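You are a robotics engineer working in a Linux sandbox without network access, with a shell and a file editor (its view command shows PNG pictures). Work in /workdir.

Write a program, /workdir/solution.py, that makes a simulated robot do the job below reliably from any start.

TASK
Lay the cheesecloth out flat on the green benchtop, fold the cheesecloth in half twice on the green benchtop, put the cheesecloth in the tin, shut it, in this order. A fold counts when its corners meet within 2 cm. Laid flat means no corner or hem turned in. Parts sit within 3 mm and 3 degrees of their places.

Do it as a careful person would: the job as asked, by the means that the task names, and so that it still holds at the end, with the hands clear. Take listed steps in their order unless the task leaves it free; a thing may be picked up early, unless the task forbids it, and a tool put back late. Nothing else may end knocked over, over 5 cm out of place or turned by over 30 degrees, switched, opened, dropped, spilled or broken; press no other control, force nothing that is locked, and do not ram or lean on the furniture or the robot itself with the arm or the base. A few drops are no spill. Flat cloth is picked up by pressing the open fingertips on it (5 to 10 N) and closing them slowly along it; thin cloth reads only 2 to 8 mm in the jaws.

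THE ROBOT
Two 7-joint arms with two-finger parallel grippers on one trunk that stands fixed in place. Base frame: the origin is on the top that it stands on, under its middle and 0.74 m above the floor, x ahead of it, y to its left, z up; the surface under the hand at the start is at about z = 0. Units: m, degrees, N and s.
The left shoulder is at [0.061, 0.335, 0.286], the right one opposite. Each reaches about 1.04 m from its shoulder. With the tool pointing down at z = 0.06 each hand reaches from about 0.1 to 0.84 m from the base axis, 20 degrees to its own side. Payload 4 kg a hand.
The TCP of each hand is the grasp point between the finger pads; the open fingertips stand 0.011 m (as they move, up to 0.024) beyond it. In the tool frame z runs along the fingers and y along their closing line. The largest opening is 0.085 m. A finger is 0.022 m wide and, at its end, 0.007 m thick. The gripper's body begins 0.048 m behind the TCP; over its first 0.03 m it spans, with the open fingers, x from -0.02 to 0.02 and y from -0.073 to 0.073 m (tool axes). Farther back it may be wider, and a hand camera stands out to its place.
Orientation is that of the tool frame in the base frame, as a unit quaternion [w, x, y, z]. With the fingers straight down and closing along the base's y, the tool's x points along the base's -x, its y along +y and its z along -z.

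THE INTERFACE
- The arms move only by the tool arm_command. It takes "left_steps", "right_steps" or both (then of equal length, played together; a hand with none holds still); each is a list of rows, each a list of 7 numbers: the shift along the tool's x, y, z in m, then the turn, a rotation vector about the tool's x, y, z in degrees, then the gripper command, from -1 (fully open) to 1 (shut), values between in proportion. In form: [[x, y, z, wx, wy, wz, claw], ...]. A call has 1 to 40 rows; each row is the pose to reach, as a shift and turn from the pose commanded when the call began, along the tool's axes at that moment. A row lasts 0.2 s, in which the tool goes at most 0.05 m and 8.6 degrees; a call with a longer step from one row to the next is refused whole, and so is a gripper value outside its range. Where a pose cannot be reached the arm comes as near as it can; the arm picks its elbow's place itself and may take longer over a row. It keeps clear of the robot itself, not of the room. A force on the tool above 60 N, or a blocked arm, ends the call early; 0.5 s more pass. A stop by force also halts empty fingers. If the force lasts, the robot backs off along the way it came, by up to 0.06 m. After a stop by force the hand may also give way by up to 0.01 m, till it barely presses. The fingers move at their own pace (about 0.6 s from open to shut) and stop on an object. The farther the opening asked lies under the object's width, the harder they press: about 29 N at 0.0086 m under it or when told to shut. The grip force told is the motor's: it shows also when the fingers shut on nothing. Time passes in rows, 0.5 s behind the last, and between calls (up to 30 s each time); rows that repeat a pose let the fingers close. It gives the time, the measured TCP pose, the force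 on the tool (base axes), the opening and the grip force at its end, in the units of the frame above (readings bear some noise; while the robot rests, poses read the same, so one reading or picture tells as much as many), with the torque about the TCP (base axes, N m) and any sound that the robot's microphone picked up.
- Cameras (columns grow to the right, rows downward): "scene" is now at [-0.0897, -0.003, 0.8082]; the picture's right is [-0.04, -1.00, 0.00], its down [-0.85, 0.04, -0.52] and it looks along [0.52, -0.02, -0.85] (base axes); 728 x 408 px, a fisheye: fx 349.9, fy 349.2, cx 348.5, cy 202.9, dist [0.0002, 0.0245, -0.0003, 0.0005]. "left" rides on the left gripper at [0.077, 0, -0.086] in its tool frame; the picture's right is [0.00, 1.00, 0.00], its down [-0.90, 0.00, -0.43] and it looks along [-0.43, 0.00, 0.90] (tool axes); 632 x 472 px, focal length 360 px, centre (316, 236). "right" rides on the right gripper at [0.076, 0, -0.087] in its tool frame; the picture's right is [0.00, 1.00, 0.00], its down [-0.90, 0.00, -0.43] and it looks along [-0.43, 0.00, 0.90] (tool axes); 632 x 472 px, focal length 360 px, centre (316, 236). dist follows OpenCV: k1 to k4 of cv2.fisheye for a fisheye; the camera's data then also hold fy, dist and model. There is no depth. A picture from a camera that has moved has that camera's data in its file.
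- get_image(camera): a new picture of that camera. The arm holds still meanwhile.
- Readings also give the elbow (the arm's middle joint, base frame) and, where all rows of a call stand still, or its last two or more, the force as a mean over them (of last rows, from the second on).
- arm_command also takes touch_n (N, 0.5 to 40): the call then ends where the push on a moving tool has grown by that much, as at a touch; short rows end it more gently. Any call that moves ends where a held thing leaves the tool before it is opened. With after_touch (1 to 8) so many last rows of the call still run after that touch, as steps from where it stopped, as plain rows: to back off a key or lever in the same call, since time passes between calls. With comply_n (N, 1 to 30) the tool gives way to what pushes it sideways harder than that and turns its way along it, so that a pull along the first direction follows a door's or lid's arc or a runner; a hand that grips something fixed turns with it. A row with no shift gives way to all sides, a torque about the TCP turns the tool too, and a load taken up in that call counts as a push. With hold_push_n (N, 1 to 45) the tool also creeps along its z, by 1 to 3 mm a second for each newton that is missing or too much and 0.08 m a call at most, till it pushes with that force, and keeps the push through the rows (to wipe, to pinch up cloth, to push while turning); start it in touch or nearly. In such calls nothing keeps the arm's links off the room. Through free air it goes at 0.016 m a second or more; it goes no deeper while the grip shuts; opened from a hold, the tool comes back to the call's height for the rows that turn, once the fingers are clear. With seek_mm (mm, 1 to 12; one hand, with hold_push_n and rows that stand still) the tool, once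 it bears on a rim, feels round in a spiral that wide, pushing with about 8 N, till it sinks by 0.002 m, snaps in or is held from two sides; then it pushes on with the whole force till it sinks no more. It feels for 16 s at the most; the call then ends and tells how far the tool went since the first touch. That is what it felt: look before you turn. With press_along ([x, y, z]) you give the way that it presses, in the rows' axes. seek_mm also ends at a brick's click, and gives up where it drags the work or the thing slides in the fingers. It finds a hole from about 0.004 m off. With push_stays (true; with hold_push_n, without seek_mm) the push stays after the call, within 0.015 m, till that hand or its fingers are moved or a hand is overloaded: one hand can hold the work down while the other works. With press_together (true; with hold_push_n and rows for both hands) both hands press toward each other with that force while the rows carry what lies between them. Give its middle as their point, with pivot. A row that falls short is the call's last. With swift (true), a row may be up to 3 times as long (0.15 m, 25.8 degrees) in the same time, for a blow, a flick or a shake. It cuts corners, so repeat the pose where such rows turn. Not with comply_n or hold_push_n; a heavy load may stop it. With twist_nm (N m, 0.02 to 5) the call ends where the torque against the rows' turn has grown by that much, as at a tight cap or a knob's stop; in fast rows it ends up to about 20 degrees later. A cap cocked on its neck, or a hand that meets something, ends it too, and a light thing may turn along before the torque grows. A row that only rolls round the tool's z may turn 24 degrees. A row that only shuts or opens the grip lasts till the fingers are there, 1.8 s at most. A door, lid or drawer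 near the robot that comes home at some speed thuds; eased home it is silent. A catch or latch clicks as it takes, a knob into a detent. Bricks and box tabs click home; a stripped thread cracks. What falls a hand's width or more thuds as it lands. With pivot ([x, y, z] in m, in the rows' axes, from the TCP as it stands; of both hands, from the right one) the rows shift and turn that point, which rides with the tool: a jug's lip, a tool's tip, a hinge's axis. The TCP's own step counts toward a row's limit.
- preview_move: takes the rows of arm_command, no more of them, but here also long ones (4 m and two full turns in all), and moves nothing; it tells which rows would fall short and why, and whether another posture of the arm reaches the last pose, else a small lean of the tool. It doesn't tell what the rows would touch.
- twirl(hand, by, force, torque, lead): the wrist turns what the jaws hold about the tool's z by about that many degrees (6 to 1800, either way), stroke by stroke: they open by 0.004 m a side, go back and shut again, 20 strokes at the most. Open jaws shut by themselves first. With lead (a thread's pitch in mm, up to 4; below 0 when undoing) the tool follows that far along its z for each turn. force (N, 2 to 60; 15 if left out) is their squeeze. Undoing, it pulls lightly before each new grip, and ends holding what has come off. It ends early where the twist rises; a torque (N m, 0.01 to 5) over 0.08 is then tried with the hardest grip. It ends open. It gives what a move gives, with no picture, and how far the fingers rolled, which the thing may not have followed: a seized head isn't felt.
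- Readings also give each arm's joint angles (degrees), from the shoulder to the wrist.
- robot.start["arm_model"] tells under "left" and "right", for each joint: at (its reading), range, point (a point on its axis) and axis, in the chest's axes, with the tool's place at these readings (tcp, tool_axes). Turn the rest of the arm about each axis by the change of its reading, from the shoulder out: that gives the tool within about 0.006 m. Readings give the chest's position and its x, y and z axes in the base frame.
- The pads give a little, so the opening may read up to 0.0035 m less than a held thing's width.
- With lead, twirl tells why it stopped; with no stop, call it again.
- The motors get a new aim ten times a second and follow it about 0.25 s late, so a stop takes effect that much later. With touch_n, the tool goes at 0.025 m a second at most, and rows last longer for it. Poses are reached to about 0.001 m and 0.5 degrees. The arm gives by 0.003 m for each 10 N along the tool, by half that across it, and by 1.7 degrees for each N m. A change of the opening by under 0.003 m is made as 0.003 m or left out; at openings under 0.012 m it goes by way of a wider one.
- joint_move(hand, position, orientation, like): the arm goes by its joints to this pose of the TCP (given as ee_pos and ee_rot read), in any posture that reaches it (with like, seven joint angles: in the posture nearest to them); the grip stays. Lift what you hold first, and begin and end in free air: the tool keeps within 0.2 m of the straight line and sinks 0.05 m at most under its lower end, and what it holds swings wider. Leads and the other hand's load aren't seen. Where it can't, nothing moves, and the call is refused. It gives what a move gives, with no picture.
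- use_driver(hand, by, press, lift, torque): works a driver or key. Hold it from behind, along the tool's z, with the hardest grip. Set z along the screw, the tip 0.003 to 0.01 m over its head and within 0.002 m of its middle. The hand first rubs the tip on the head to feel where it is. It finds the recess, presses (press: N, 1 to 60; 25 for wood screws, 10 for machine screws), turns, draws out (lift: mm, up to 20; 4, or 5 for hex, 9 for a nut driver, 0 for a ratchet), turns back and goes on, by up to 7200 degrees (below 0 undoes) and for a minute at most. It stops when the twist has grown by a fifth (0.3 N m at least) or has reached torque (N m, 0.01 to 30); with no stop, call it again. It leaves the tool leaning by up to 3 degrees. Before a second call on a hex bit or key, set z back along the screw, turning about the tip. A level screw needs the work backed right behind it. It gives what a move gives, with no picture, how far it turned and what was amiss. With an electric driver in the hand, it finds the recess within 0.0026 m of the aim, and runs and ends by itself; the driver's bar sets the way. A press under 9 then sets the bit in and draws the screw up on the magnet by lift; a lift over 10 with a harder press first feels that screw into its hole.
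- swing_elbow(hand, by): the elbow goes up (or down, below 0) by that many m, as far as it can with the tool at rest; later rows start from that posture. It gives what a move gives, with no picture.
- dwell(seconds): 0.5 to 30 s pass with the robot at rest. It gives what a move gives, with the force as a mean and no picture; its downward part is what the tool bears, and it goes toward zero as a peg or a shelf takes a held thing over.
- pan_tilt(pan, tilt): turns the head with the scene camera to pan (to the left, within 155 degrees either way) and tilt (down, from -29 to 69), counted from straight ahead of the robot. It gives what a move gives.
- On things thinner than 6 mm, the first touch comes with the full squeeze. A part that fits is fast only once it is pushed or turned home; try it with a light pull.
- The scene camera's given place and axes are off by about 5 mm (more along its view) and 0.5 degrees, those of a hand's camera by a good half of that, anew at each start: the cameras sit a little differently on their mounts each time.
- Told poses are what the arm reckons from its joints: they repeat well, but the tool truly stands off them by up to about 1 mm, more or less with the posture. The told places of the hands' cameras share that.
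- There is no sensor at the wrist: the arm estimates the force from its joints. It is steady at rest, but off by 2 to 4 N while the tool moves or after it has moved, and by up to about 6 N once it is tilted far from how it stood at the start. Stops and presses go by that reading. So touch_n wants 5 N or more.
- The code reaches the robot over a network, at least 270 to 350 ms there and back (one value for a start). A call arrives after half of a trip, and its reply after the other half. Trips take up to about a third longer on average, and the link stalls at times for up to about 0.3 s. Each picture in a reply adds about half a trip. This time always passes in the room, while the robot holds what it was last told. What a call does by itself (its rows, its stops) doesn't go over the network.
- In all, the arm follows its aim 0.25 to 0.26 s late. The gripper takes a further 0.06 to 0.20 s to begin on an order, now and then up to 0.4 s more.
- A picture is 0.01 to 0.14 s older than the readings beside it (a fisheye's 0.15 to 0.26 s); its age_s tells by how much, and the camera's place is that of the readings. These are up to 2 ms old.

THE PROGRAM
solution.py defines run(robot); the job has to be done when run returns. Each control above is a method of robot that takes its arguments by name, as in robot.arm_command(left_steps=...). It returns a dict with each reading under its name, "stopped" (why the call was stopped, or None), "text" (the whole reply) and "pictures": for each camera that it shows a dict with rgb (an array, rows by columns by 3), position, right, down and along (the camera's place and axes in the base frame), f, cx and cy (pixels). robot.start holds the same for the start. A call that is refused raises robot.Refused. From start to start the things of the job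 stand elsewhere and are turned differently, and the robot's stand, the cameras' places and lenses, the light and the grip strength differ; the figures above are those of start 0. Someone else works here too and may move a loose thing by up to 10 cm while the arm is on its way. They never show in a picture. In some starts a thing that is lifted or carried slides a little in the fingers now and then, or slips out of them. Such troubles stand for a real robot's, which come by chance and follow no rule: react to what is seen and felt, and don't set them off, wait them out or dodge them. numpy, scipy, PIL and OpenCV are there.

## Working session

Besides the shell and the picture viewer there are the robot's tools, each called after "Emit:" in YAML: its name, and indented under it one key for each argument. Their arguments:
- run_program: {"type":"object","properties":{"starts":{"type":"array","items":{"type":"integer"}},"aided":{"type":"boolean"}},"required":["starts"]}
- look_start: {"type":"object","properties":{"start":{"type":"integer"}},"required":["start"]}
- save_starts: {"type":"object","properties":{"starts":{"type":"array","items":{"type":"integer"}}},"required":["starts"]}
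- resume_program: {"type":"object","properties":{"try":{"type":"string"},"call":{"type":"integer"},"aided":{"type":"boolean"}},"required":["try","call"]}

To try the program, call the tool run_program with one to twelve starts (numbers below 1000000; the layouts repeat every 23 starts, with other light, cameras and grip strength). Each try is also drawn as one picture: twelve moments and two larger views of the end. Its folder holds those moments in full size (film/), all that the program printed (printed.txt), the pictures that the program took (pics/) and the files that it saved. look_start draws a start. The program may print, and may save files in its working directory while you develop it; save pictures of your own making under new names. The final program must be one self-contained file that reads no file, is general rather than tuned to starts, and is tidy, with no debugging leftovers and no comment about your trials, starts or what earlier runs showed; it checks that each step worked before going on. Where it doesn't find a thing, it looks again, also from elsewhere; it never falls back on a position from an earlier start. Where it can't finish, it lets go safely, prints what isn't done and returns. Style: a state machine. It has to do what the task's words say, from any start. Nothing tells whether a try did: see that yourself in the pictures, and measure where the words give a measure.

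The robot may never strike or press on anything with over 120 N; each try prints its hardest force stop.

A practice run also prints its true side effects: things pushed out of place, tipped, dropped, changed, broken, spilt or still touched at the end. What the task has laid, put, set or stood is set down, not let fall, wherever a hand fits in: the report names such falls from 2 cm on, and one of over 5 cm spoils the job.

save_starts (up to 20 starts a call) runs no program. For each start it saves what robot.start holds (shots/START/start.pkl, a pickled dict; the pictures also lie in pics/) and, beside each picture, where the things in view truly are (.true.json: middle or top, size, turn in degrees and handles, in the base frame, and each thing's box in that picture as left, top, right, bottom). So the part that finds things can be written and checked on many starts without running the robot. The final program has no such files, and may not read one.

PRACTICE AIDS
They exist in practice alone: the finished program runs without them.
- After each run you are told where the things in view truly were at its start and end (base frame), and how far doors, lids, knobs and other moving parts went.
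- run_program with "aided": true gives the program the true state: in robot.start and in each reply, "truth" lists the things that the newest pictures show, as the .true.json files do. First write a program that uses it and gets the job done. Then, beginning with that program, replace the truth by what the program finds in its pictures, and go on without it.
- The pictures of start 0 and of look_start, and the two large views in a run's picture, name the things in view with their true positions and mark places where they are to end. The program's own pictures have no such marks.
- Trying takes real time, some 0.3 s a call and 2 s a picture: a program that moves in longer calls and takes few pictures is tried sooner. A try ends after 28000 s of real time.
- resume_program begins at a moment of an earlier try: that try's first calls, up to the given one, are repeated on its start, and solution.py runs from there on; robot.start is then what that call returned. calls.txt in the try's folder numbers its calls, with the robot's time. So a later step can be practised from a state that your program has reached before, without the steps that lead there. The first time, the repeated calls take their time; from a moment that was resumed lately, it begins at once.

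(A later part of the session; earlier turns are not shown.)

```bash
cd /workdir; cat src/3_plan.py
```

```text
# ---------------------------------------------------------------- planning

BITE, HEM_MARGIN, SIDE_MARGIN = 0.031, 0.006, 0.015
HEM_DROP, DIAGONAL_DROP = CLOTH - BITE, 0.26
NARROWEST_HOLD, WIDEST_HOLD = 0.22, 0.43
LID_ROOM = 0.035


@dataclass
class Pinch:
    """An open hand on the cloth, and the anchor, where its fingers meet when they are shut.

    At a hem the outer finger starts beside the cloth and ploughs all layers against the inner
    one. With top_only both fingers start on the cloth and gather its top layer alone.
    """
    pose: Pose
    anchor: np.ndarray
    inward: float
    cost: float
    top_only: bool


def pinches_at(hand, anchor, inward, bite=BITE, top_only=False, tilt=3.0, ease=True):
    """The ways in which a hand can pinch at the anchor, closing along the inward heading.

    The tilt lowers the outer finger, or below 0 the inner one.
    """
    way, gap = direction(inward), bite + HEM_MARGIN
    centre, lean = (anchor, 0 * way) if top_only else (anchor - way * gap / 2, -tilt * way)
    poses = [Pose(centre, 0.0, yaw, gap, lean) for yaw in yaw_choices(hand, centre, inward + 90, 180)]
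    options = [eased(hand, pose) if ease else (0.0, pose) for pose in poses]
    return [Pinch(pose, anchor, inward, cost, top_only) for cost, pose in options]


def strokes_at(hand, edge, outward, reach):
    """The ways to iron up to an edge: a pinch in reverse, whose inner finger pins the cloth."""
    return pinches_at(hand, edge - reach * direction(outward), outward + 180, reach, tilt=-1.5)


def fingers_fit(pinch, eyes):
    """Whether the fingers come down on the benchtop and clear of the tin and the lid."""
    along, across = direction(pinch.inward), leftward(direction(pinch.inward))

    def footprint(half_length, half_width):
        return np.array([pinch.pose.xy + a * half_length * along + b * half_width * across
                         for a, b in ((1, 1), (-1, 1), (-1, -1), (1, -1))])

    half = pinch.pose.gap / 2
    return (depth_inside(eyes.bench, footprint(half + 0.002, 0.003)).min() > 0
            and clearance(footprint(half + 0.028, 0.02 + length(pinch.pose.lean) * 0.0008), eyes.tin.outline()) > 0
            and clearance(footprint(half + 0.015, 0.016), eyes.lid.outline()) > 0)


def leaned_apart(pinches):
    """The pinches with the wrists leaned away from each other as far as they need, and the cost of it all."""
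    options = []
    for angle in (0, 8, 16, 24):
        poses = {}
        for hand, pinch in pinches.items():
            way = direction(pinch.pose.yaw)
            away = pinch.anchor - np.mean([other.anchor for other in pinches.values()], axis=0)
            poses[hand] = pinch.pose.but(lean=np.add(pinch.pose.lean, way * angle * np.sign(way @ away)))
        tight = crowding(*(arm_balls(*entry) for entry in poses.items()))
        costs = [tight] + [strain(hand, pose) + length(pose.lean) * 0.015 for hand, pose in poses.items()]
        options.append((costs, {hand: replace(pinches[hand], pose=pose) for hand, pose in poses.items()}))
        if tight == 0:
            break
    return min(options, key=lambda option: total(option[0]))


def touchdown(drop, run):
    return ((run, drop + 0.05), (run - 0.005, drop + 0.016), (max(run - 0.125, drop - 0.04), drop - 0.034),
            (0.5 * drop, 0.44 * drop), (0.19 * drop, 0.125 * drop), (0.06 * drop, 0.012), (0.0, 0.006))


@dataclass
class Workplace:
    """Where the flat cloth is to lie, the way it is laid, and the run-up that the arms allow."""
    centre: np.ndarray
    yaw: float
    run_up: float

    def point(self, ahead, left):
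        return self.centre + ahead * direction(self.yaw) + left * direction(self.yaw + 90)

    def outline(self):
        return square(self.centre, self.yaw, CLOTH)

    def stages(self, drop=HEM_DROP):
        """Laying cloth that hangs by that drop: how far the hands are from their goal, and how high.

        The free hem touches down on a shallow slope, so that it trails and is not tucked under.
        """
        return touchdown(drop, min(self.run_up, drop + 0.15))

    def holding(self, hand, span, yaw, stage):
        """The cost and the pose of a hand at a stage of the laying, that span from the other hand."""
        back, z = stage
        return eased(hand, Pose(self.point(CLOTH / 2 - BITE - back, SIDE[hand] * span / 2), z, yaw, 0.0), z < 0.1)

    def reach_costs(self):
        """What it costs the arms to hang the cloth up here and to pinch its near and its far corners."""
        costs = []
        for back, z in (self.stages()[0], (CLOTH - 2 * BITE, 0.0), (0.0, 0.0)):
            spots = {hand: self.point(CLOTH / 2 - BITE - back, SIDE[hand] * (CLOTH / 2 - SIDE_MARGIN)) for hand in HANDS}
            options = {hand: easiest(hand, Pose(spots[hand], z, self.yaw + 90, 0.0), 180, z < 0.1) for hand in HANDS}
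            costs += [cost for cost, _ in options.values()] + [crowding(*(arm_balls(hand, options[hand][1]) for hand in HANDS))]
        return costs


def workplaces(eyes):
    """Places for the flat cloth, by the room round them and the ease of reach. The lid may have to make way."""
    roomy = []
    for x, y, yaw in itertools.product(np.arange(0.28, 0.56, 0.015), np.arange(-0.18, 0.19, 0.02), range(-45, 46, 15)):
        place = Workplace(np.array([x, y]), float(yaw), 0.0)
        outline = place.outline()
        edge = ramp(depth_inside(eyes.bench, outline).min(), 0.045, 0.012)
        near_tin = ramp(clearance(outline, eyes.tin.outline()), 0.08, 0.025) if edge < 1 else 1
        if near_tin < 1:
            near_lid = ramp(clearance(outline, eyes.lid.outline()), 0.06, LID_ROOM)
            near_posts = max(ramp(length(place.point(-0.16, SIDE[hand] * 0.16) - SHOULDER[hand][:2]), 0.27, 0.1)
                             for hand in HANDS)
            room = edge ** 2 + near_tin ** 2 + 0.3 * min(near_lid, 1) + 0.02 * near_lid + abs(yaw) / 70 + 8 * y ** 2
            roomy.append((room + near_posts ** 2, room, place))
    rated = []
    for _, room, place in sorted(roomy, key=lambda entry: entry[0])[:60]:
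        for run_up in (0.43, 0.40, 0.37, 0.34):
            option = replace(place, run_up=run_up)
            costs = np.array(option.reach_costs())
            rated.append((room + (costs ** 2).sum() + 10 * ramp(costs.max(), 0.9, 1.9) + 5 * (0.43 - run_up), option))
            if costs[:3].max() < 0.3:
                break
    return [place for _, place in sorted(rated, key=lambda entry: entry[0])]


def tip_pinches(hand, tip, sense, top_only):
    """The ways to pinch a tip. A square one is pinched across the hem that follows (sense 1) or precedes it."""
    turn = sense * max(0.0, 45 - max(0.0, abs(tip.opening - 90) - 10))
    depth = 0.05 if top_only else 0.035 + 0.015 * ramp(tip.opening, 70, 40)
    anchor = tip.xy + depth * direction(tip.inward + 0.42 * turn)
    return pinches_at(hand, anchor, tip.inward + turn, top_only=top_only)


def hem_doubt(cloth, tips, start, end):
    """How unlikely it is that two tips, the end anticlockwise from the start, are the ends of one hem."""
    arc = (end.arc - start.arc) % cloth.girth
    passed = [tip.merit for tip in tips if 0 < (tip.arc - start.arc) % cloth.girth < arc]
    usual = min(CLOTH, cloth.girth / 4)
    return (2 - start.merit - end.merit + 0.6 * max(passed + [0.0]) + ramp(arc, usual + 0.04, usual + 0.22)
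            + ramp(arc / usual, 0.8, 0.25) + ramp(length(end.xy - start.xy), CLOTH + 0.015, CLOTH + 0.07))


def best_hem_grip(cloth, place, eyes, bias, top_only):
    """The two-handed grip on the tips that most likely end one hem: the pinches and the yaws to lay it with.

    bias(start, end) adds to the doubt about two tips, and top_only(tip) tells how to pinch one.
    Laying the cloth turned over leaves the pinched pleats on top, where they can be ironed.
    """
    tips = cloth.tips()[:8]
    light = [top_only(tip) for tip in tips]
    unturned = 0.15 + ramp(cloth.area / CLOTH ** 2, 0.6, 0.95)

    def reachable(hand, k, sense):
        return [pinch for pinch in tip_pinches(hand, tips[k], sense, light[k]) if fingers_fit(pinch, eyes)]

    best = math.inf, None
    for doubt, first, second in sorted((hem_doubt(cloth, tips, tips[a], tips[b]) + bias(tips[a], tips[b]), a, b)
                                       for a, b in itertools.permutations(range(len(tips)), 2)):
        if doubt > best[0]:
            break
        for turned_over in (True, False):
            left, right = ((first, 1), (second, -1)) if turned_over else ((second, -1), (first, 1))
            for pair in itertools.product(reachable("left", *left), reachable("right", *right)):
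                cost, grip = hem_grip(dict(zip(HANDS, pair)), place, turned_over)
                best = min(best, (doubt + cost + (0 if turned_over else unturned), grip), key=lambda option: option[0])
    return best[1]


def hem_grip(pinches, place, turned_over):
    """The cost of lifting and laying the cloth with these pinches, and the grip."""
    apart = pinches["left"].anchor - pinches["right"].anchor
    swing = abs(wrap(heading(apart) - place.yaw - 90))
    if swing > 115 or max(pinch.cost for pinch in pinches.values()) > 1:
        return math.inf, None
    costs, pinches = leaned_apart(pinches)
    inward, span = place.yaw + (0 if turned_over else 180), max(length(apart), NARROWEST_HOLD)
    yaws, hang = {}, {}
    for hand, pinch in pinches.items():
        wanted = pinch.pose.yaw + wrap(inward - pinch.inward)
        middle = easiest_yaw(hand, place.point(0.0, SIDE[hand] * span / 2))
        yaws[hand] = float(np.clip(wanted, middle - 135, middle + 135))
        (high, hang[hand]), (low, _) = (place.holding(hand, span, yaws[hand], place.stages()[k]) for k in (0, -1))
        costs += [high, low, abs(wanted - yaws[hand]) / 60]
    costs.append(max(crowding(*(arm_balls(hand, between(pinches[hand].pose, hang[hand], share)) for hand in HANDS))
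                     for share in (0.25, 0.5, 0.75, 1)))
    return 0.4 * total(costs) + (swing / 180) ** 2, (pinches, yaws)


@dataclass
class Style:
    """How a fold is made: where the fingers pinch, how high they carry the hem, and where they let it go."""
    margin: float
    bite: float
    tilt: float
    height: float
    short: float
    rest: float


FIRST = Style(margin=0.02, bite=0.026, tilt=3.0, height=0.165, short=0.016, rest=0.010)
SECOND = Style(margin=0.017, bite=0.031, tilt=3.0, height=0.165, short=0.02, rest=0.013)


@dataclass
class Fold:
    """A way to fold: the pinches, the poses at the top of the arc and at its end, and where the cloth will then lie."""
    cost: float
    pinches: dict
    tops: dict
    goals: dict
    across: np.ndarray
    outline: np.ndarray


def plan_fold(corners, side, eyes, style):
    """The cheapest way for both hands to carry that side of the cloth over to the opposite one."""
    lifted, targets = corners[[side, (side + 1) % 4]], corners[[(side + 3) % 4, (side + 2) % 4]]
    across = unit(targets.mean(axis=0) - lifted.mean(axis=0))
    anchors, goals = (ends + np.outer((1, -1), unit(ends[1] - ends[0]) * style.margin) + by * across
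                      for ends, by in ((lifted, style.bite), (targets, -style.short)))
    best = Fold(math.inf, {}, {}, {}, across, np.vstack([(lifted + targets) / 2, targets[::-1]]))
    for ends in ((0, 1), (1, 0)):
        for pair in itertools.product(*(pinches_at(hand, anchors[end], heading(across), style.bite, tilt=style.tilt, ease=False)
                                        for hand, end in zip(HANDS, ends))):
            pinches, cost, stations = dict(zip(HANDS, pair)), 0.0, []
            arrivals = {hand: Pose(goals[end], style.rest, pinches[hand].pose.yaw, 0.0) for hand, end in zip(HANDS, ends)}
            for poses in ({hand: pinches[hand].pose for hand in HANDS}, arrivals,
                          {hand: pose.but(xy=(pose.xy + pinches[hand].anchor) / 2, z=style.height) for hand, pose in arrivals.items()}):
                if cost < best.cost:
                    more, poses = eased_pair(poses)
                    cost += more
                    stations.append(poses)
            if cost < best.cost:
                pinches = {hand: replace(pinch, pose=stations[0][hand]) for hand, pinch in pinches.items()}
                if all(fingers_fit(pinch, eyes) for pinch in pinches.values()):
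                    best = replace(best, cost=cost, pinches=pinches, goals=stations[1], tops=stations[2])
    return best


def second_fold(corners, first, eyes):
    """The best way to fold the strip that a fold in that direction has left, and its cost with that of stowing."""
    folds = [plan_fold(corners, side, eyes, SECOND) for side, (a, b) in enumerate(sides(corners)) if length(b - a) < 0.75 * CLOTH]
    return min(((fold.cost + min(plan_stowing(fold.outline, first + fold.across, eyes)[0], 9), fold) for fold in folds),
               key=lambda option: option[0])


def first_fold(corners, eyes):
    """The best way to fold the flat cloth, and its cost with that of the steps after it."""
    folds = [plan_fold(corners, side, eyes, FIRST) for side in range(4)]
    return min(((fold.cost + (second_fold(fold.outline, fold.across, eyes)[0] if fold.cost < math.inf else 0), fold) for fold in folds),
               key=lambda option: option[0])


def plan_stowing(corners, toward_loose, eyes):
    """The cheapest way to hang the packet up by its loose corners and draw it down along a diagonal of the tin.

    Returns the cost, the hand, the pinch, the poses on the way down, and the direction of the diagonal.
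    """
    corner = max(corners, key=lambda point: point @ toward_loose)
    inward, half = heading(corners.mean(axis=0) - corner), CLOTH / 2 / math.sqrt(2)
    options = [(math.inf, None, None, None, None)]
    for hand, k in itertools.product(HANDS, range(4)):
        way = direction(eyes.tin.yaw + 45 + 90 * k)
        turn = wrap(heading(-way) - inward)
        for pinch in pinches_at(hand, corner + STOW_BITE * direction(inward), inward, STOW_BITE, tilt=STOW_TILT):
            if pinch.cost < 1 and fingers_fit(pinch, eyes) and length(eyes.tin.centre - SHOULDER[hand][:2]) < 0.75:
                path = [eased(hand, Pose(eyes.tin.centre + ahead * way, z, pinch.pose.yaw + turn, 0.0), z < 0.1)
                        for ahead, z in ((0.01 - half, 0.30), (0.01 - half, 0.23), (0.05 - half, 0.16), (0.0, 0.087),
                                         (half - STOW_BITE - 0.01, 0.03), (half - STOW_BITE + 0.005, 0.014))]
                cost = total([pinch.cost, max(cost for cost, _ in path)]) + abs(turn) / 1000
                options.append((cost, hand, pinch, [pose for _, pose in path], way))
    return min(options, key=lambda option: option[0])


def knob_pose(lid, yaw, lean):
    """The open hand round the knob of a lid, leaning toward its yaw."""
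    knob = lid.centre - 0.02 * np.array(lid.slope)
    return Pose(knob - direction(yaw) * 0.019 * math.sin(math.radians(lean)),
                lid.z + 0.005 + abs(lean) * 0.0002 + 0.03 * length(lid.slope), yaw, 0.075, direction(yaw) * lean)


def lid_grip(hand, lid, goal):
    """The cheapest grip that takes the lid to the goal: its cost, its first pose and its last."""
    options = []
    turn = wrap(goal.yaw - lid.yaw, 90)
    for lean in (0, 10, -10, 20, -20):
        for yaw in yaw_choices(hand, lid.centre, lid.yaw, 22.5):
            start, end = knob_pose(lid, yaw, lean), knob_pose(goal, yaw + turn, lean)
            cost = max(strain(hand, start), strain(hand, end)) + abs(lean) * 0.025 + 2 * abs(direction(yaw) @ lid.slope)
            options.append((cost + abs(yaw - easiest_yaw(hand, lid.centre)) / 2000, start, end))
        if min(option[0] for option in options) < 0.25:
            break
    return min(options, key=lambda option: option[0])


def lid_move(eyes, keep_clear, to_hand=None):
    """A hand and a near, free spot for the lid, which to_hand must reach if it is given. None if there is none."""
    def reach(hand, lid):
        return easiest(hand, knob_pose(lid, 0.0, 0), 60)[0]

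    posts = [square(foot, 0.0, 0.1) for foot in (np.zeros(2), *(SHOULDER[hand][:2] for hand in HANDS))]
    along, across = eyes.bench[1] - eyes.bench[0], eyes.bench[3] - eyes.bench[0]
    spots = []
    for a, b in itertools.product(*(np.arange(LID / 2 - 0.015, length(way) - LID / 2 + 0.02, 0.015)
                                    for way in (along, across))):
        spot = Box(eyes.bench[0] + a * unit(along) + b * unit(across), heading(along), LID, LID_PLATE)
        cramp = max(ramp(depth_inside(eyes.bench, spot.outline()).min(), 0.02, -0.025),
                    *(ramp(clearance(spot.outline(), other), 0.05, 0.01)
                      for other in (eyes.tin.outline(), *posts, *keep_clear)))
        remote = ramp(length(spot.centre - SHOULDER[to_hand][:2]), 0.56, 0.8) if to_hand else 0.0
        spots += [(cramp ** 2 + remote + length(spot.centre - eyes.lid.centre), spot)] if cramp < 1 else []
    taking, options = {hand: reach(hand, eyes.lid) for hand in HANDS}, []
    for (cost, spot), hand in itertools.product(sorted(spots, key=lambda entry: entry[0]), HANDS):
        if taking[hand] < 1 and all(cost < option[0] for option in options):
            effort = total([taking[hand], reach(hand, spot), reach(to_hand or hand, spot)])
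            options += [(cost + 2 * effort, hand, spot)] if effort < math.inf else []
    return min(options, key=lambda option: option[0])[1:] if options else None
```

```bash
cd /workdir; sed -n 1,420p src/4_job.py
```

```text
# ---------------------------------------------------------------- the job

FLAT, HALF = (0.338, 0.368), (0.16, 0.192)
EMPTY = 0.0006
STEPS = ("lay the cloth flat", "fold it once", "fold it again", "put it in the tin", "shut the tin")


class Job:
    """The state machine: each state is a method that returns the next one, or None at the end."""

    VISITS = {"survey": 6, "make_room": 6, "inspect": 24, "spread": 12, "unfold": 5, "iron": 8, "fold_once": 3, "fold_again": 3, "brush": 6, "press": 8,
              "stow": 2, "check_tin": 12, "take_out": 5, "bring_lid": 16, "shut": 10, "check_lid": 10, "finish": 2}

    def __init__(self, robot):
        self.robot = robot
        self.arms = Arms(robot)
        self.eyes = Eyes(robot, self.arms)
        self.dice = np.random.default_rng(0)
        self.visits = Counter()
        self.done = 0
        self.folds = []
        self.place = self.cloth = self.corners = self.expected = self.open_corner = None
        self.flaws, self.ironings = [], 0
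        self.last_held, self.held_a_hem = None, False
        self.best_area, self.stalls = 0.0, 0

    def run(self):
        state = self.survey
        while state:
            name = state.__name__
            self.visits[name] += 1
            try:
                if self.visits[name] > self.VISITS[name]:
                    raise Stuck(f"'{name}' was tried too often")
                state = state()
            except (Setback, self.robot.Refused) as trouble:
                print(f"{name}: {trouble}")
                self.let_go()
                state = self.after(trouble)
            except Stuck as trouble:
                self.let_go()
                print(f"Stopped, as {trouble}. Not done: {', '.join(STEPS[self.done:])}.")
                return

    def after(self, trouble):
        """The state that looks at things anew after a setback."""
        if isinstance(trouble, Lost) or (self.place is None and self.done < 4):
            return self.survey
        return self.bring_lid if self.done >= 4 else self.inspect

    # ------------------------------------------------------------ states

    def survey(self):
        eyes = self.eyes
        eyes.survey()
        if self.done >= 4:
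            return self.bring_lid
        self.place, self.cloth = None, eyes.search_cloth()
        if eyes.hand is None:
            eyes.calibrate()
        eyes.tin, _ = eyes.measure(eyes.tin, False, eyes.hand)
        return self.make_room

    def make_room(self):
        """Choose where to spread the cloth, and move the lid aside if it lies there."""
        eyes = self.eyes
        heap = [bounding_rectangle(self.cloth.outline)] if self.cloth else []
        for place in workplaces(eyes)[::2]:
            free = clearance(place.outline(), eyes.lid.outline()) > LID_ROOM
            move = None if free else lid_move(eyes, [square(place.centre, place.yaw, CLOTH + 2 * LID_ROOM), *heap])
            if free or move:
                if move:
                    self.move_lid(*move, heap)
                self.place = place
                self.expected = (self.cloth.centre, place.yaw) if self.cloth else None
                return self.inspect
        raise Stuck("there is no room to lay the cloth flat")

    def inspect(self):
        """Look at the cloth and choose the step that its shape calls for."""
        cloth = self.cloth = self.look_at_cloth()
        if cloth is None:
            return self.check_tin
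        shapes = ((FLAT, FLAT, self.fold_once), (FLAT, HALF, self.press), (HALF, HALF, self.press))
        for count, (long_side, short_side, state) in enumerate(shapes[:len(self.folds) + 1]):
            self.corners = cloth.shaped(long_side, short_side)
            if self.corners is None or depth_inside(self.eyes.bench, self.corners).min() < 0:
                continue
            self.folds = self.folds[:count]
            self.flaws = cloth.flaws(self.corners)
            if count == 2 and len(cloth.creases(0.006)) > 700:
                if self.ironings < 2:
                    return self.brush
            elif not self.flaws:
                self.done, self.best_area = count + 1, 0.0
                return state
            elif self.ironings < 2:
                return self.iron
        packet = len(self.folds) == 2 and cloth.area < 0.4 * CLOTH ** 2
        self.open_corner = sum(self.folds) if packet else None
        self.folds, self.done = [], 0
        return self.unfold if packet else self.spread

    def unfold(self):
        """A packet that has turned out badly is opened by the top one of its loose corners."""
        tip = max(self.cloth.tips(), key=lambda tip: tip.xy @ self.open_corner)
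        options = [(pinch.cost, hand, pinch) for hand in HANDS for pinch in tip_pinches(hand, tip, 0, True)
                   if pinch.cost < 1 and fingers_fit(pinch, self.eyes)]
        if not options:
            return self.spread
        self.expected, self.last_held = (self.place.centre, self.place.yaw), None
        self.pull_out(*min(options, key=lambda option: option[0])[1:])
        return self.inspect

    def spread(self):
        """Hang the cloth up by two tips and lay it down; tips that were hidden come out that way.

        Chance has the more say in the choice of tips the longer the cloth has not come out any wider.
        """
        self.stalls = 0 if self.cloth.area > self.best_area + 0.008 else self.stalls + 1
        self.best_area, self.ironings = max(self.best_area, self.cloth.area), 0
        layered = 0.36 < self.cloth.area / CLOTH ** 2 < 0.62

        def was_held(tip):
            return self.last_held is not None and np.linalg.norm(self.last_held - tip.xy, axis=1).min() < 0.07

        def bias(start, end):
            known = (-1.0 if self.held_a_hem else 1.5) if was_held(start) and was_held(end) else 0.0
            return known + 0.1 * min(self.stalls, 4) * self.dice.standard_normal()

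        def top_only(tip):
            if was_held(tip):
                return layered and self.held_a_hem
            return layered and self.stalls > 0 and 65 < tip.opening < 130 and self.dice.random() < 0.7

        grip = best_hem_grip(self.cloth, self.place, self.eyes, bias, top_only)
        self.expected, self.last_held, self.held_a_hem = (self.place.centre, self.place.yaw), None, False
        if grip is None or self.stalls % 6 == 5:
            self.pull_out(*self.single_pinch())
        else:
            self.pinch(grip[0])
            self.lay(grip[1])
        return self.inspect

    def iron(self):
        """Stroke turned corners and hems outward."""
        self.ironings += 1
        for edge, outward in self.flaws:
            options = [(stroke.cost + length(edge - SHOULDER[hand][:2]), hand, stroke) for hand in HANDS
                       for stroke in strokes_at(hand, edge, outward, 0.072) if stroke.cost < 1 and fingers_fit(stroke, self.eyes)]
            if options:
                _, hand, stroke = min(options, key=lambda option: option[0])
                self.approach({hand: stroke.pose.but(xy=stroke.anchor, gap=0.0)})
                self.stroke({hand: stroke})
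        return self.inspect

    def fold_once(self):
        return self.fold(first_fold(self.corners, self.eyes)[1], FIRST)

    def fold_again(self):
        return self.fold(second_fold(self.corners, self.folds[0], self.eyes)[1], SECOND)

    def brush(self):
        """Sweep a hem that has flopped back over the packet forward again."""
        self.ironings += 1
        ahead, loose = self.folds[-1], self.folds[0]
        hem = np.mean(sorted(self.corners, key=lambda point: point @ ahead)[2:], axis=0)
        start = hem - 0.125 * ahead + 0.02 * (self.ironings - 1) * loose
        hand, pose = self.easiest_hand(Pose(start, 0.0095, heading(ahead) + 90, 0.0))
        end = pose.shifted(0.135 * ahead)
        self.approach({hand: pose})
        self.arms.move(Leg({hand: pose}, 0.015), Leg({hand: end}, 0.012), {hand: end.but(z=0.05)})
        return self.inspect

    def press(self):
        """Pat the loose corners of a fold down on each other."""
        ranked = sorted(self.corners, key=lambda point: -point @ sum(self.folds))
        for corner in ranked[:3 - len(self.folds)]:
            nearest = sorted(self.corners, key=lambda point: length(point - corner))[1:3]
            spot = corner + 0.015 * sum(unit(other - corner) for other in nearest)
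            hand, pose = self.easiest_hand(Pose(spot, 0.012, heading(self.folds[-1]) + 90, 0.0))
            self.approach({hand: pose})
            self.pat(hand, pose)
        return self.fold_again if len(self.folds) == 1 else self.stow

    def stow(self):
        """Hang the packet up by its loose corners and draw it down into the tin."""
        arms = self.arms
        cost, hand, pinch, path, way = plan_stowing(self.corners, sum(self.folds), self.eyes)
        if cost == math.inf:
            return self.start_over()
        self.pinch({hand: pinch})
        held, inward = arms.pose[hand].but(lean=(0.0, 0.0)), direction(pinch.inward)
        self.carry(Leg({hand: held.shifted(0.04 * inward, z=0.15)}, 0.02),
                   Leg({hand: eased(hand, held.shifted(0.1 * inward, z=0.30), False)[1]}, 0.02),
                   Leg({hand: path[0]}, 0.025, arc=True), Leg({hand: path[0]}, rows=3))
        self.carry(*(Leg({hand: pose}, 0.015) for pose in path[1:]))
        self.release([hand], STOW_SWEEP * way, 0 * way, 0.07)
        if STOW_PAT:
            self.pat(hand, eased(hand, path[-1].shifted(STOW_PAT * way, z=0.018, lean=(0.0, 0.0)))[1])
        return self.check_tin

    def check_tin(self):
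        """See whether the folded cloth lies inside the tin."""
        eyes = self.eyes
        eyes.tin, view = eyes.measure(eyes.tin, False, eyes.hand)
        self.cloth = find_cloth_in_tin(view, eyes.tin)
        if self.cloth is None:
            self.expected = None
            return self.inspect
        if len(self.folds) == 2 and self.cloth.shaped(HALF, HALF) is not None:
            self.done = 4
            return self.bring_lid
        return self.take_out

    def take_out(self):
        """The cloth lies in the tin, but not folded: back onto the benchtop with it."""
        self.folds, self.done, self.best_area = [], 0, 0.0
        hand, tin = self.eyes.hand, self.eyes.tin
        spots = square(tin.centre, tin.yaw, 0.12)
        anchor = min([*spots, *(spots + np.roll(spots, 1, axis=0)) / 2, tin.centre], key=lambda spot: length(spot - self.cloth.centre))
        self.expected = self.place.centre, self.place.yaw
        self.pull_out(hand, min(pinches_at(hand, anchor, tin.yaw, top_only=True), key=lambda pinch: pinch.cost))
        return self.inspect

    def bring_lid(self):
        """Get the lid onto the benchtop within reach of the hand at the tin."""
        eyes = self.eyes
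        on_tin = clearance(eyes.lid.outline(), eyes.tin.outline()) < 0.005
        effort = max(lid_grip(eyes.hand, eyes.lid, self.seat())[0], viewpoint(eyes.hand, eyes.lid.centre, LID_PLATE + 0.42, eyes.lid.yaw, 90.0)[0])
        if not on_tin and effort < 0.5 + 0.05 * self.visits["bring_lid"]:
            return self.shut
        move = lid_move(eyes, [], eyes.hand)
        if move is None:
            raise Stuck("the lid is out of reach")
        self.move_lid(*move, [])
        return self.check_tin if on_tin else self.bring_lid

    def shut(self):
        """Measure the tin and the lid with the same camera, and lower the one into the other."""
        eyes, hand = self.eyes, self.eyes.hand
        eyes.tin, _ = eyes.measure(eyes.tin, False, hand)
        eyes.lid, _ = eyes.measure(eyes.lid, True, hand)
        if lid_grip(hand, eyes.lid, self.seat())[0] > 1.5:
            return self.bring_lid
        self.carry_lid(hand, self.seat(), TIN_RIM + 0.01)
        return self.check_lid

    def check_lid(self):
        """See whether the lid sits level, low and square in the tin."""
        eyes, seat = self.eyes, self.seat()
        lid = eyes.lid = eyes.measure(eyes.lid, True, eyes.hand)[0]
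        if (length(lid.centre - seat.centre) > 0.008 or abs(wrap(lid.yaw - seat.yaw, 90)) > 3
                or lid.z > seat.z + 0.0035 or lid.tilt() > 1.2):
            raise Setback("the lid does not sit in the tin")
        self.done = 5
        return self.finish

    def finish(self):
        with suppress(Setback):
            self.arms.travel({hand: rest_pose(hand) for hand in HANDS})
        print("Done: the cloth is folded twice and lies in the shut tin.")

    # ------------------------------------------------------------ handling the cloth

    def look_at_cloth(self):
        """The cloth as a hand camera sees it from above, or None where it is not on the benchtop."""
        eyes, cloth = self.eyes, None
        for attempt in range(4):
            if self.expected is None:
                cloth = eyes.search_cloth()
                if cloth is None:
                    return None
                self.expected = cloth.centre, self.place.yaw
            centre, yaw = self.expected
            height = (0.6, 0.5, 0.42)[len(self.folds)] if attempt == 0 else 0.62
            view = eyes.look_down(centre, height, yaw, 180.0)
            if eyes.boxes_moved(view):
                raise Lost("the tin or the lid has moved")
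            cloth = eyes.cloth_in(view, centre, 0.36, 0.001)
            if cloth and (cloth.whole or attempt >= 2):
                return cloth
            if cloth:
                a, b, c, _ = bounding_rectangle(cloth.outline)
                self.expected = (a + c) / 2, heading(min(b - a, c - b, key=length))
            else:
                self.expected = None
        return cloth

    def approach(self, poses):
        """Bring these hands over their poses, and the other one out of the way."""
        idle = {hand: rest_pose(hand) for hand in HANDS if hand not in poses}
        self.arms.travel({**idle, **{hand: pose.but(z=0.065) for hand, pose in poses.items()}})

    def pinch(self, pinches):
        """Press the open fingers on the cloth, close them along it, and make sure that they hold it."""
        arms = self.arms
        self.approach({hand: pinch.pose for hand, pinch in pinches.items()})
        arms.move({hand: pinch.pose.but(z=0.006) for hand, pinch in pinches.items()}, touch=14)
        if max(arms.pose[hand].z for hand in pinches) > 0.035:
            raise Setback("the fingers met something above the cloth")
        push = 5 if any(pinch.top_only for pinch in pinches.values()) else PUSH
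        arms.send([arms.all(pinches)] * 4, hold_push_n=push)
        arms.send([{hand: arms.pose[hand].shifted((pinch.anchor - pinch.pose.xy) * share, gap=pinch.pose.gap * (1 - share))
                    for hand, pinch in pinches.items()} for share in (*np.linspace(0, 1, CLOSE_ROWS + 1)[1:], 1.0)], hold_push_n=push)
        arms.lift(pinches, 0.02)
        if min(map(arms.opening, pinches)) < EMPTY:
            raise Setback("the fingers closed on nothing")

    def carry(self, *legs):
        """Move with a load, which must stay in the fingers."""
        hands = {hand for leg in legs for hand in leg.poses}
        if not self.arms.move(*legs, watch=True) or min(map(self.arms.opening, hands)) < EMPTY:
            raise Setback("the load slipped out of the fingers")

    def release(self, hands, sweep, slide=0.0, height=0.04):
        """Open the fingers, sliding meanwhile, and sweep on to tip the pleat that they held outward."""
        opened = {hand: pose.shifted(slide) for hand, pose in self.arms.all(hands, gap=max(0.03, 2 * length(slide))).items()}
        swept = {hand: pose.shifted(sweep) for hand, pose in opened.items()}
        self.arms.move(Leg(opened, rows=3), Leg(swept, 0.008), {hand: pose.but(z=height) for hand, pose in swept.items()})

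    def put_down(self, hands, outward, bite, sweep, reach):
        """Let go of a hem that reaches outward from the fingers by the bite, and iron it."""
        strokes = {}
        for hand in hands:
            pose = self.arms.pose[hand]
            options = strokes_at(hand, pose.xy + (bite + 0.2 * sweep) * outward, heading(outward), reach)
            stroke = min(options, key=lambda option: abs(option.pose.yaw - pose.yaw))
            if reach and abs(stroke.pose.yaw - pose.yaw) < 45 and stroke.cost < 1 and fingers_fit(stroke, self.eyes):
                strokes[hand] = stroke
        self.release(hands, sweep * outward)
        if strokes:
            self.stroke(strokes)

    def stroke(self, strokes):
        """Press the shut fingers on the cloth and open them so that only the outer one moves."""
        arms = self.arms
        shut = {hand: stroke.pose.but(xy=stroke.anchor, gap=0.0) for hand, stroke in strokes.items()}
        arms.move(Leg({hand: pose.but(z=0.04) for hand, pose in shut.items()}, rows=3),
                  Leg({hand: pose.but(z=0.007) for hand, pose in shut.items()}, 0.015))
        arms.send([arms.all(strokes)] * 4, hold_push_n=8)
        arms.send([{hand: arms.pose[hand].shifted((stroke.pose.xy - stroke.anchor) * share, gap=stroke.pose.gap * share,
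                                                  z=arms.pose[hand].z - retreat(stroke.pose.gap * share))
                    for hand, stroke in strokes.items()} for share in (*np.linspace(0.125, 1, 8), 1.0)], hold_push_n=8)
        arms.lift(strokes, 0.04)

    def lay(self, yaws):
        """Hang the cloth up, draw it taut between the hands, and lay it down away from the robot."""
        arms, place = self.arms, self.place

        def poses(span, stage):
            return {hand: place.holding(hand, span, yaws[hand], stage)[1] for hand in HANDS}

        def held_span():
            return length(arms.pose["left"].xy - arms.pose["right"].xy)

        top = place.stages()[0]
        room = min(clearance(place.outline(), box.outline()) for box in (self.eyes.tin, self.eyes.lid))
        widest = next((span for span in np.arange(min(WIDEST_HOLD, CLOTH + 2 * room - 0.06), CLOTH, -0.02)
                       if all(place.holding(hand, span, yaws[hand], top)[0] < 0.8 for hand in HANDS)), CLOTH)
        self.carry(Leg(arms.all(z=0.1), 0.025))
        if held_span() < NARROWEST_HOLD:
            apart = unit(arms.pose["left"].xy - arms.pose["right"].xy) * (NARROWEST_HOLD - held_span()) / 2
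            if not arms.move(Leg({hand: arms.pose[hand].shifted(SIDE[hand] * apart) for hand in HANDS}, 0.004), touch=8):
                self.open_and_rise(["right"], 0.04, 0.03)
                arms.travel({"right": rest_pose("right")})
                return self.trail("left")
        self.carry(Leg(poses(np.clip(held_span() - 0.008, NARROWEST_HOLD, widest), top), 0.03))
        span = widest if arms.move(Leg(poses(widest, top), 0.004), touch=6) else held_span() - 0.006
        a_hem = span < CLOTH - 0.005
        self.carry(*(Leg(poses(span, stage), 0.025 if stage[0] else 0.01)
                     for stage in place.stages(HEM_DROP if a_hem else DIAGONAL_DROP)))
        self.last_held = np.array([arms.pose[hand].xy for hand in HANDS])
        self.put_down(HANDS, direction(place.yaw), BITE, LAY_SWEEP, LAY_REACH if a_hem else 0)

    def single_pinch(self):
        """A hand and a good tip for it alone, or else the middle of the cloth."""
        options = [(pinch.cost - tip.merit + 0.2 * self.dice.standard_normal(), hand, pinch) for tip in self.cloth.tips()
                   for hand in HANDS for pinch in tip_pinches(hand, tip, 0, self.stalls % 2 == 1)]
        options += [(pinch.cost + 2, hand, pinch) for hand in HANDS for inward in (0, 90)
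                    for pinch in pinches_at(hand, self.cloth.centre, inward, top_only=True)]
        options = [option for option in options if option[2].cost < 1.2 and fingers_fit(option[2], self.eyes)]
        if not options:
            raise Stuck("the cloth is out of reach")
        return min(options, key=lambda option: option[0])[1:]

    def pull_out(self, hand, pinch):
        """Hang the cloth up by one point and trail it slantwise over the workplace."""
        self.pinch({hand: pinch})
        self.trail(hand)

    def trail(self, hand):
        middle = easiest_yaw(hand, self.place.centre)
        yaw = float(np.clip(self.arms.pose[hand].yaw, middle - 90, middle + 90))
        path = [eased(hand, Pose(self.place.point(ahead, SIDE[hand] * left), z, yaw, 0.0), z < 0.1)[1]
                for ahead, left, z in ((-0.13, -0.15, 0.40), (0.0, 0.0, 0.2), (0.1, 0.13, 0.04), (0.12, 0.15, 0.008))]
        self.carry(Leg({hand: eased(hand, self.arms.pose[hand].but(z=0.3, lean=(0.0, 0.0)), False)[1]}, 0.03),
                   Leg({hand: path[0]}, 0.03, arc=True), *(Leg({hand: pose}, 0.025) for pose in path[1:]))
        self.release([hand], 0.02 * direction(self.place.yaw))

    def fold(self, fold, style):
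        """Pinch two corners and carry them over, so high that the cloth hangs and drags nothing along."""
        if fold.cost == math.inf:
            return self.start_over()
        self.pinch(fold.pinches)
        self.folds.append(fold.across)
        self.expected, self.ironings = (fold.outline.mean(axis=0), heading(fold.across)), 0
        self.last_held, self.held_a_hem = fold.outline[2:], len(self.folds) == 1
        starts = self.arms.all()
        self.carry(*(Leg({hand: between(starts[hand], fold.tops[hand], share).but(z=z) for hand in HANDS}, step)
                     for share, z, step in ((0.06, 0.02, 0.01), (0.4, 0.48 * style.height, 0.02), (1.0, style.height, 0.02))),
                   *(Leg({hand: between(fold.tops[hand], goal, share).but(z=z + 0.0002 * length(goal.lean)) for hand, goal in fold.goals.items()}, step)
                     for share, z, step in ((0.6, 0.48 * style.height, 0.02), (0.94, style.rest + 0.012, 0.02), (1.0, style.rest, 0.007))))
        self.release(HANDS, F_SWEEP * fold.across, F_SLIDE * fold.across)
        return self.inspect

    def easiest_hand(self, pose):
        """The hand that takes this pose most easily, either way round, and its own form of the pose."""
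```

```bash
cd /workdir; sed -n 420,900p src/4_job.py; cat dev/variant.py; cat dev/9_dev.py
```

```text
        """The hand that takes this pose most easily, either way round, and its own form of the pose."""
        options = {hand: easiest(hand, pose, 180) for hand in HANDS}
        hand = min(HANDS, key=lambda each: options[each][0] + length(pose.xy - SHOULDER[each][:2]))
        return hand, options[hand][1]

    def pat(self, hand, pose):
        """Press the shut fingers on the cloth there."""
        arms = self.arms
        arms.move(Leg({hand: pose.but(z=max(arms.pose[hand].z, 0.05))}, rows=3), Leg({hand: pose}, 0.015))
        arms.send([arms.all([hand])] * 8, hold_push_n=14)
        arms.lift([hand], 0.05)

    def start_over(self):
        self.folds, self.done = [], 0
        return self.spread

    # ------------------------------------------------------------ handling the lid

    def seat(self):
        """The lid as it lies in the shut tin."""
        return replace(self.eyes.tin, size=LID, z=TIN_RIM + LID_PLATE - LID_PLUG, slope=(0.0, 0.0))

    def move_lid(self, hand, spot, obstacles):
        """Put the lid on a free spot, carrying it no higher than the things on the way demand."""
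        eyes = self.eyes
        eyes.lid, _ = eyes.measure(eyes.lid, True, hand)
        _, start, end = lid_grip(hand, eyes.lid, spot)
        way = [between(start, end, share, SHOULDER[hand][:2]) for share in np.linspace(0, 1, 15)]
        free = all(clearance(square(pose.xy, eyes.lid.yaw + pose.yaw - start.yaw, LID), other) > 0.005
                   for pose in way for other in (eyes.tin.outline(), *obstacles))
        self.carry_lid(hand, spot, 0.015 if free else 0.075)

    def carry_lid(self, hand, goal, height):
        """Take the lid by its knob, carry it with its underside at that height, and set it down at the goal."""
        arms, eyes = self.arms, self.eyes
        _, start, end = lid_grip(hand, eyes.lid, goal)
        arms.travel({hand: start.but(z=start.z + 0.042)})
        if not arms.move({hand: start}, touch=14):
            raise Setback("the fingers met something at the knob")
        arms.move(Leg({hand: start.but(gap=KNOB + 0.01)}), Leg({hand: start.but(gap=0.0)}, rows=2))
        if abs(arms.opening(hand) - KNOB) > 0.004:
            raise Setback("the knob is not between the fingers")
        start, end = start.but(gap=0.0), end.but(gap=0.0)
        above = max(end.z - goal.z + LID_PLATE + height, start.z + 0.012)
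        try:
            self.carry(Leg({hand: start.but(z=above)}, 0.015), Leg({hand: end.but(z=above)}, 0.025, arc=True),
                       Leg({hand: end.but(z=min(above, end.z + 0.014))}, 0.015, rows=3))
        except Setback:
            eyes.lid = replace(eyes.lid, centre=arms.pose[hand].xy, yaw=eyes.lid.yaw + arms.pose[hand].yaw - start.yaw)
            raise
        eyes.lid = goal
        arms.move(Leg({hand: end.but(z=end.z - 0.001)}, 0.003), touch=20)
        self.open_and_rise([hand], 0.075, 0.1)

    # ------------------------------------------------------------ letting go

    def open_and_rise(self, hands, gap, by):
        self.arms.move(Leg(self.arms.all(hands, gap=gap), rows=2), within=1.0)
        self.arms.lift(hands, by)

    def let_go(self):
        """Lower whatever the hands hold until it rests, open them and lift them clear."""
        arms = self.arms
        try:
            for hand in HANDS:
                if arms.gap[hand] == 0 and arms.opening(hand) > EMPTY and arms.pose[hand].z > 0.015:
                    arms.move({hand: arms.pose[hand].but(z=min(arms.pose[hand].z, 0.12))}, within=1.0)
                    arms.move({hand: arms.pose[hand].but(z=0.012)}, touch=14, within=1.0)
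            for hand in HANDS:
                if arms.pose[hand].z < 0.13 or arms.gap[hand] == 0:
                    self.open_and_rise([hand], max(arms.gap[hand], arms.opening(hand) + 0.03), max(0.0, 0.13 - arms.pose[hand].z))
        except (Setback, self.robot.Refused) as trouble:
            print(f"letting go: {trouble}")


LAY_SWEEP, LAY_REACH, PUSH, CLOSE_ROWS = 0.02, 0.062, 14, 4
F_SWEEP, F_SLIDE = 0.0, 0.0175
STOW_BITE, STOW_SWEEP, STOW_TILT, STOW_PAT = 0.05, 0.0, 3, 0.025


def run(robot):
    Job(robot).run()
_k = claim("b72")
_vary("fold_again", A=[dict(F_SWEEP=0.025, F_SLIDE=0.0), dict(F_SWEEP=0.0, F_SLIDE=0.0175)])
_vary("stow", A=[dict(STOW_BITE=0.05, STOW_TILT=3, STOW_SWEEP=0.02)] * 2 + [dict(STOW_BITE=0.05, STOW_TILT=6, STOW_SWEEP=0.02)] * 2)
stop_at("bring_lid", "unfold", "take_out", "brush", real=750)


# ================================================================ development only
import os, time, traceback, json, pickle
_log = open("log.txt", "w")
def say(*a): print(*a, file=_log, flush=True)
def _r(a, n=3): return np.round(np.asarray(a, float), n).tolist()
def claim(name):
    for i in range(1000):
        try: os.mkdir('/tmp/claim_%s_%d' % (name, i)); return i
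        except FileExistsError: pass
class Spy:
    def __init__(s, robot): s.r = robot; s.start = robot.start; s.Refused = robot.Refused; s.truth = {}; s.t = 0; s.n = 0; s.keep(robot.start)
    def keep(s, r):
        s.t = r.get("t", s.t)
        for a in r.get("truth", []) or []: s.truth[a["name"]] = a
    def __getattr__(s, name):
        def call(**k):
            try: r = getattr(s.r, name)(**k)
            except s.Refused as e: say("    REFUSED", name, k.get("hand"), e); raise
            s.keep(r); s.n += 1
            if name == "arm_command":
                hs = [h for h in HANDS if h + "_steps" in k]
                say("    #%d t=%.1f rows=%d" % (s.n, r["t"], len(k[hs[0] + "_steps"])), {a: b for a, b in k.items() if "steps" not in a} or "", (r["stopped"] or "")[:70],
                    *[(h[0], _r(r[h + "_ee_pos"]), _r(r[h + "_force"], 0), r[h + "_opening"], [round(r[h + "_joint angles"][q]) for q in (0, 1, 2)]) for h in hs], *[l[:200] for l in r["text"].split("\n") if "out of reach" in l or "short" in l])
            else: say("    #%d" % s.n, name, {a: _r(b) if isinstance(b, list) else b for a, b in k.items()})
            return r
        return call
def cloth_truth():
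    c = SPY.truth.get("cheesecloth")
    return c and {k: c.get(k) for k in ("own_corners", "lies_open", "top_z")}
def wrap_method(cls, name, before=None, after=None):
    old = getattr(cls, name)
    def new(self, *a, **k):
        if before: before(self, *a, **k)
        r = old(self, *a, **k)
        if after: after(self, r, *a, **k)
        return r
    new.__name__ = name; setattr(cls, name, new)
_shots = [0]
def draw_cloth(cloth, tag, marks=()):
    im = np.exp(np.dstack([cloth.seen.light + cloth.seen.not_red - cloth.seen.not_blue, cloth.seen.light + cloth.seen.not_red + 0.27, cloth.seen.light])) * 90
    im = np.ascontiguousarray(np.uint8(np.clip(im * cloth.seen.valid[..., None], 0, 255))); g = cloth.grid
    pt = lambda p: tuple(map(int, g.cells(p)))
    for t in cloth.tips()[:8]: cv2.circle(im, pt(t.xy), int(4 + 8 * max(0, t.merit)), (0, 255, 255), 1)
    c = cloth_truth()
    for p in (c["own_corners"] if c else []): cv2.drawMarker(im, pt(p[:2]), (0, 0, 255), cv2.MARKER_CROSS, 9, 1)
    for h, p in marks:
        d = direction(p.inward) * p.pose.gap / 2; cv2.line(im, pt(p.pose.xy - d), pt(p.pose.xy + d), (255, 0, 0) if h == "left" else (255, 255, 0), 3)
    im = np.ascontiguousarray(im[::-1, ::-1].transpose(1, 0, 2)); k = (len(im) - 560) // 2
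    cv2.imwrite("v%02d_%s.png" % (_shots[0], tag), im[k:-k, k:-k] if k > 0 else im)
def describe(cloth):
    try:
        q = cloth.corners()
        say("  SHAPE area %.4f whole %s sides %s blunt %s wavy %.4f creases %d corners %s" % (cloth.area, cloth.whole, _r([length(b - a) for a, b in sides(q)], 4), _r(cloth.blunting(q)), cloth.waviness(q), len(cloth.creases(0.006)), _r(q)))
    except Exception as e: say("  SHAPE area %.4f" % cloth.area, e)
    say("  TRUE", json.dumps(cloth_truth()))
def after_look(job, cloth):
    _shots[0] += 1
    if cloth:
        describe(cloth); draw_cloth(cloth, "cloth")
        pickle.dump(dict(outline=cloth.outline, truth=cloth_truth(), bench=job.eyes.bench, tin=vars(job.eyes.tin), lid=vars(job.eyes.lid), place=vars(job.place), folds=job.folds,
                         origin=cloth.grid.origin, step=cloth.grid.step, values=np.float16(cloth.seen.values), valid=cloth.seen.valid), open("c%02d.pkl" % _shots[0], "wb"))
def after_measure(eyes, r, box, is_lid, hand):
    b = r[0]; t = SPY.truth.get("blue tin lid" if is_lid else "tin")
    say("  BOX", "lid" if is_lid else "tin", hand, _r(b.centre, 4), "z %.4f tilt %.2f" % (b.z, b.tilt()), t and ("err", _r((b.centre - t["centre"][:2]) * 1000, 1), round(wrap(b.yaw - t["yaw"], 90), 2), "true", t["centre"], t.get("tilt")))
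def after_tin(job, r):
    _shots[0] += 1
    if job.cloth: describe(job.cloth); draw_cloth(job.cloth, "tin")
for _n in Job.VISITS: wrap_method(Job, _n, before=lambda job, _n=_n: say("STATE", _n, "t=%.1f" % SPY.t, "real=%.0f" % (time.time() - T0)))
wrap_method(Job, "look_at_cloth", after=after_look)
wrap_method(Job, "check_tin", after=after_tin)
wrap_method(Job, "pinch", before=lambda job, p: (draw_cloth(job.cloth, "cloth", p.items()), say("  PINCH", [(h, _r(x.anchor), round(x.inward), round(x.pose.yaw), _r(x.pose.lean, 0), round(x.cost, 2), x.top_only) for h, x in p.items()])))
wrap_method(Job, "release", before=lambda job, *a: say("  HELD", json.dumps(cloth_truth())))
wrap_method(Job, "make_room", after=lambda job, r: say("  PLACE", job.place, "bench", _r(job.eyes.bench), "mount", {h: _r(m, 4) for h, m in job.eyes.mount.items()}, "lid", job.eyes.lid, SPY.truth.get("green benchtop")))
wrap_method(Eyes, "measure", after=after_measure)
_print = print
def print(*a, **k):
    if "file" not in k: say("PRINT", *a)
    else: _print(*a, **k)
def run(robot):
    global SPY, T0
    SPY, T0 = Spy(robot), time.time()
    exec(open("/workdir/dev/variant.py").read(), globals())
    try: globals().get("experiment", lambda r: Job(r).run())(SPY)
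    except Exception: say("CRASH", traceback.format_exc())
    say("END t=%.1f real=%.0f" % (SPY.t, time.time() - T0), json.dumps(cloth_truth()), SPY.truth.get("blue tin lid"), SPY.truth.get("tin"))
def setup(robot, run):
    """A job as it stood in that earlier try, from its log."""
    text = open("/workdir/runs/%s/log.txt" % run).read(); line = [l for l in text.split("\n") if "PLACE" in l][-1]
    job = Job(robot); e = job.eyes; array = np.array
    job.place = eval(re.search(r"Workplace\(.*?run_up=[\d.]+\)", line).group(0)); e.bench = np.array(eval(re.search(r"bench (\[\[.*?\]\])", line).group(1)))
    e.mount = {h: np.array(m) for h, m in eval(re.search(r"mount (\{.*?\})", line).group(1)).items()}; e.hand = list(e.mount)[0]
    e.lid = eval(re.search(r"lid (Box\(.*?slope=.*?\)\))", line).group(1))
    t = [a for a in json.load(open("/workdir/shots/%d/pics/000_scene.true.json" % (int(run.split("start")[1]) % 23)))["things"] if a["name"] == "tin"][0]
    e.tin = Box(np.array(t["centre"][:2]), t["yaw"], TIN, TIN_RIM); job.expected = job.place.centre, job.place.yaw
    return job
def _vary(name, **choices):
    """Before each visit of that state, set these globals to the next of their choices."""
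    count = [0]
    def before(job, *a):
        k = _k + count[0]; count[0] += 1; kw = {}
        for key, values in choices.items():
            kw[key] = values[k % len(values)]; k //= len(values)
        flat = {}
        for key, value in kw.items(): flat.update(value if isinstance(value, dict) else {key: value})
        globals().update(flat); say("  VARY", name, flat)
    wrap_method(Job, name, before=before)
def stop_at(*names, real=900):
    def before(job, *a, _n=None):
        if _n in names or time.time() - T0 > real: raise Stuck("enough")
    for n in Job.VISITS: wrap_method(Job, n, before=lambda job, _n=n: before(job, _n=_n))
wrap_method(Job, "pat", after=lambda job, *a: say("  PATTED", json.dumps(cloth_truth())))
wrap_method(Job, "release", after=lambda job, *a: say("  RELEASED", json.dumps(cloth_truth())))
```

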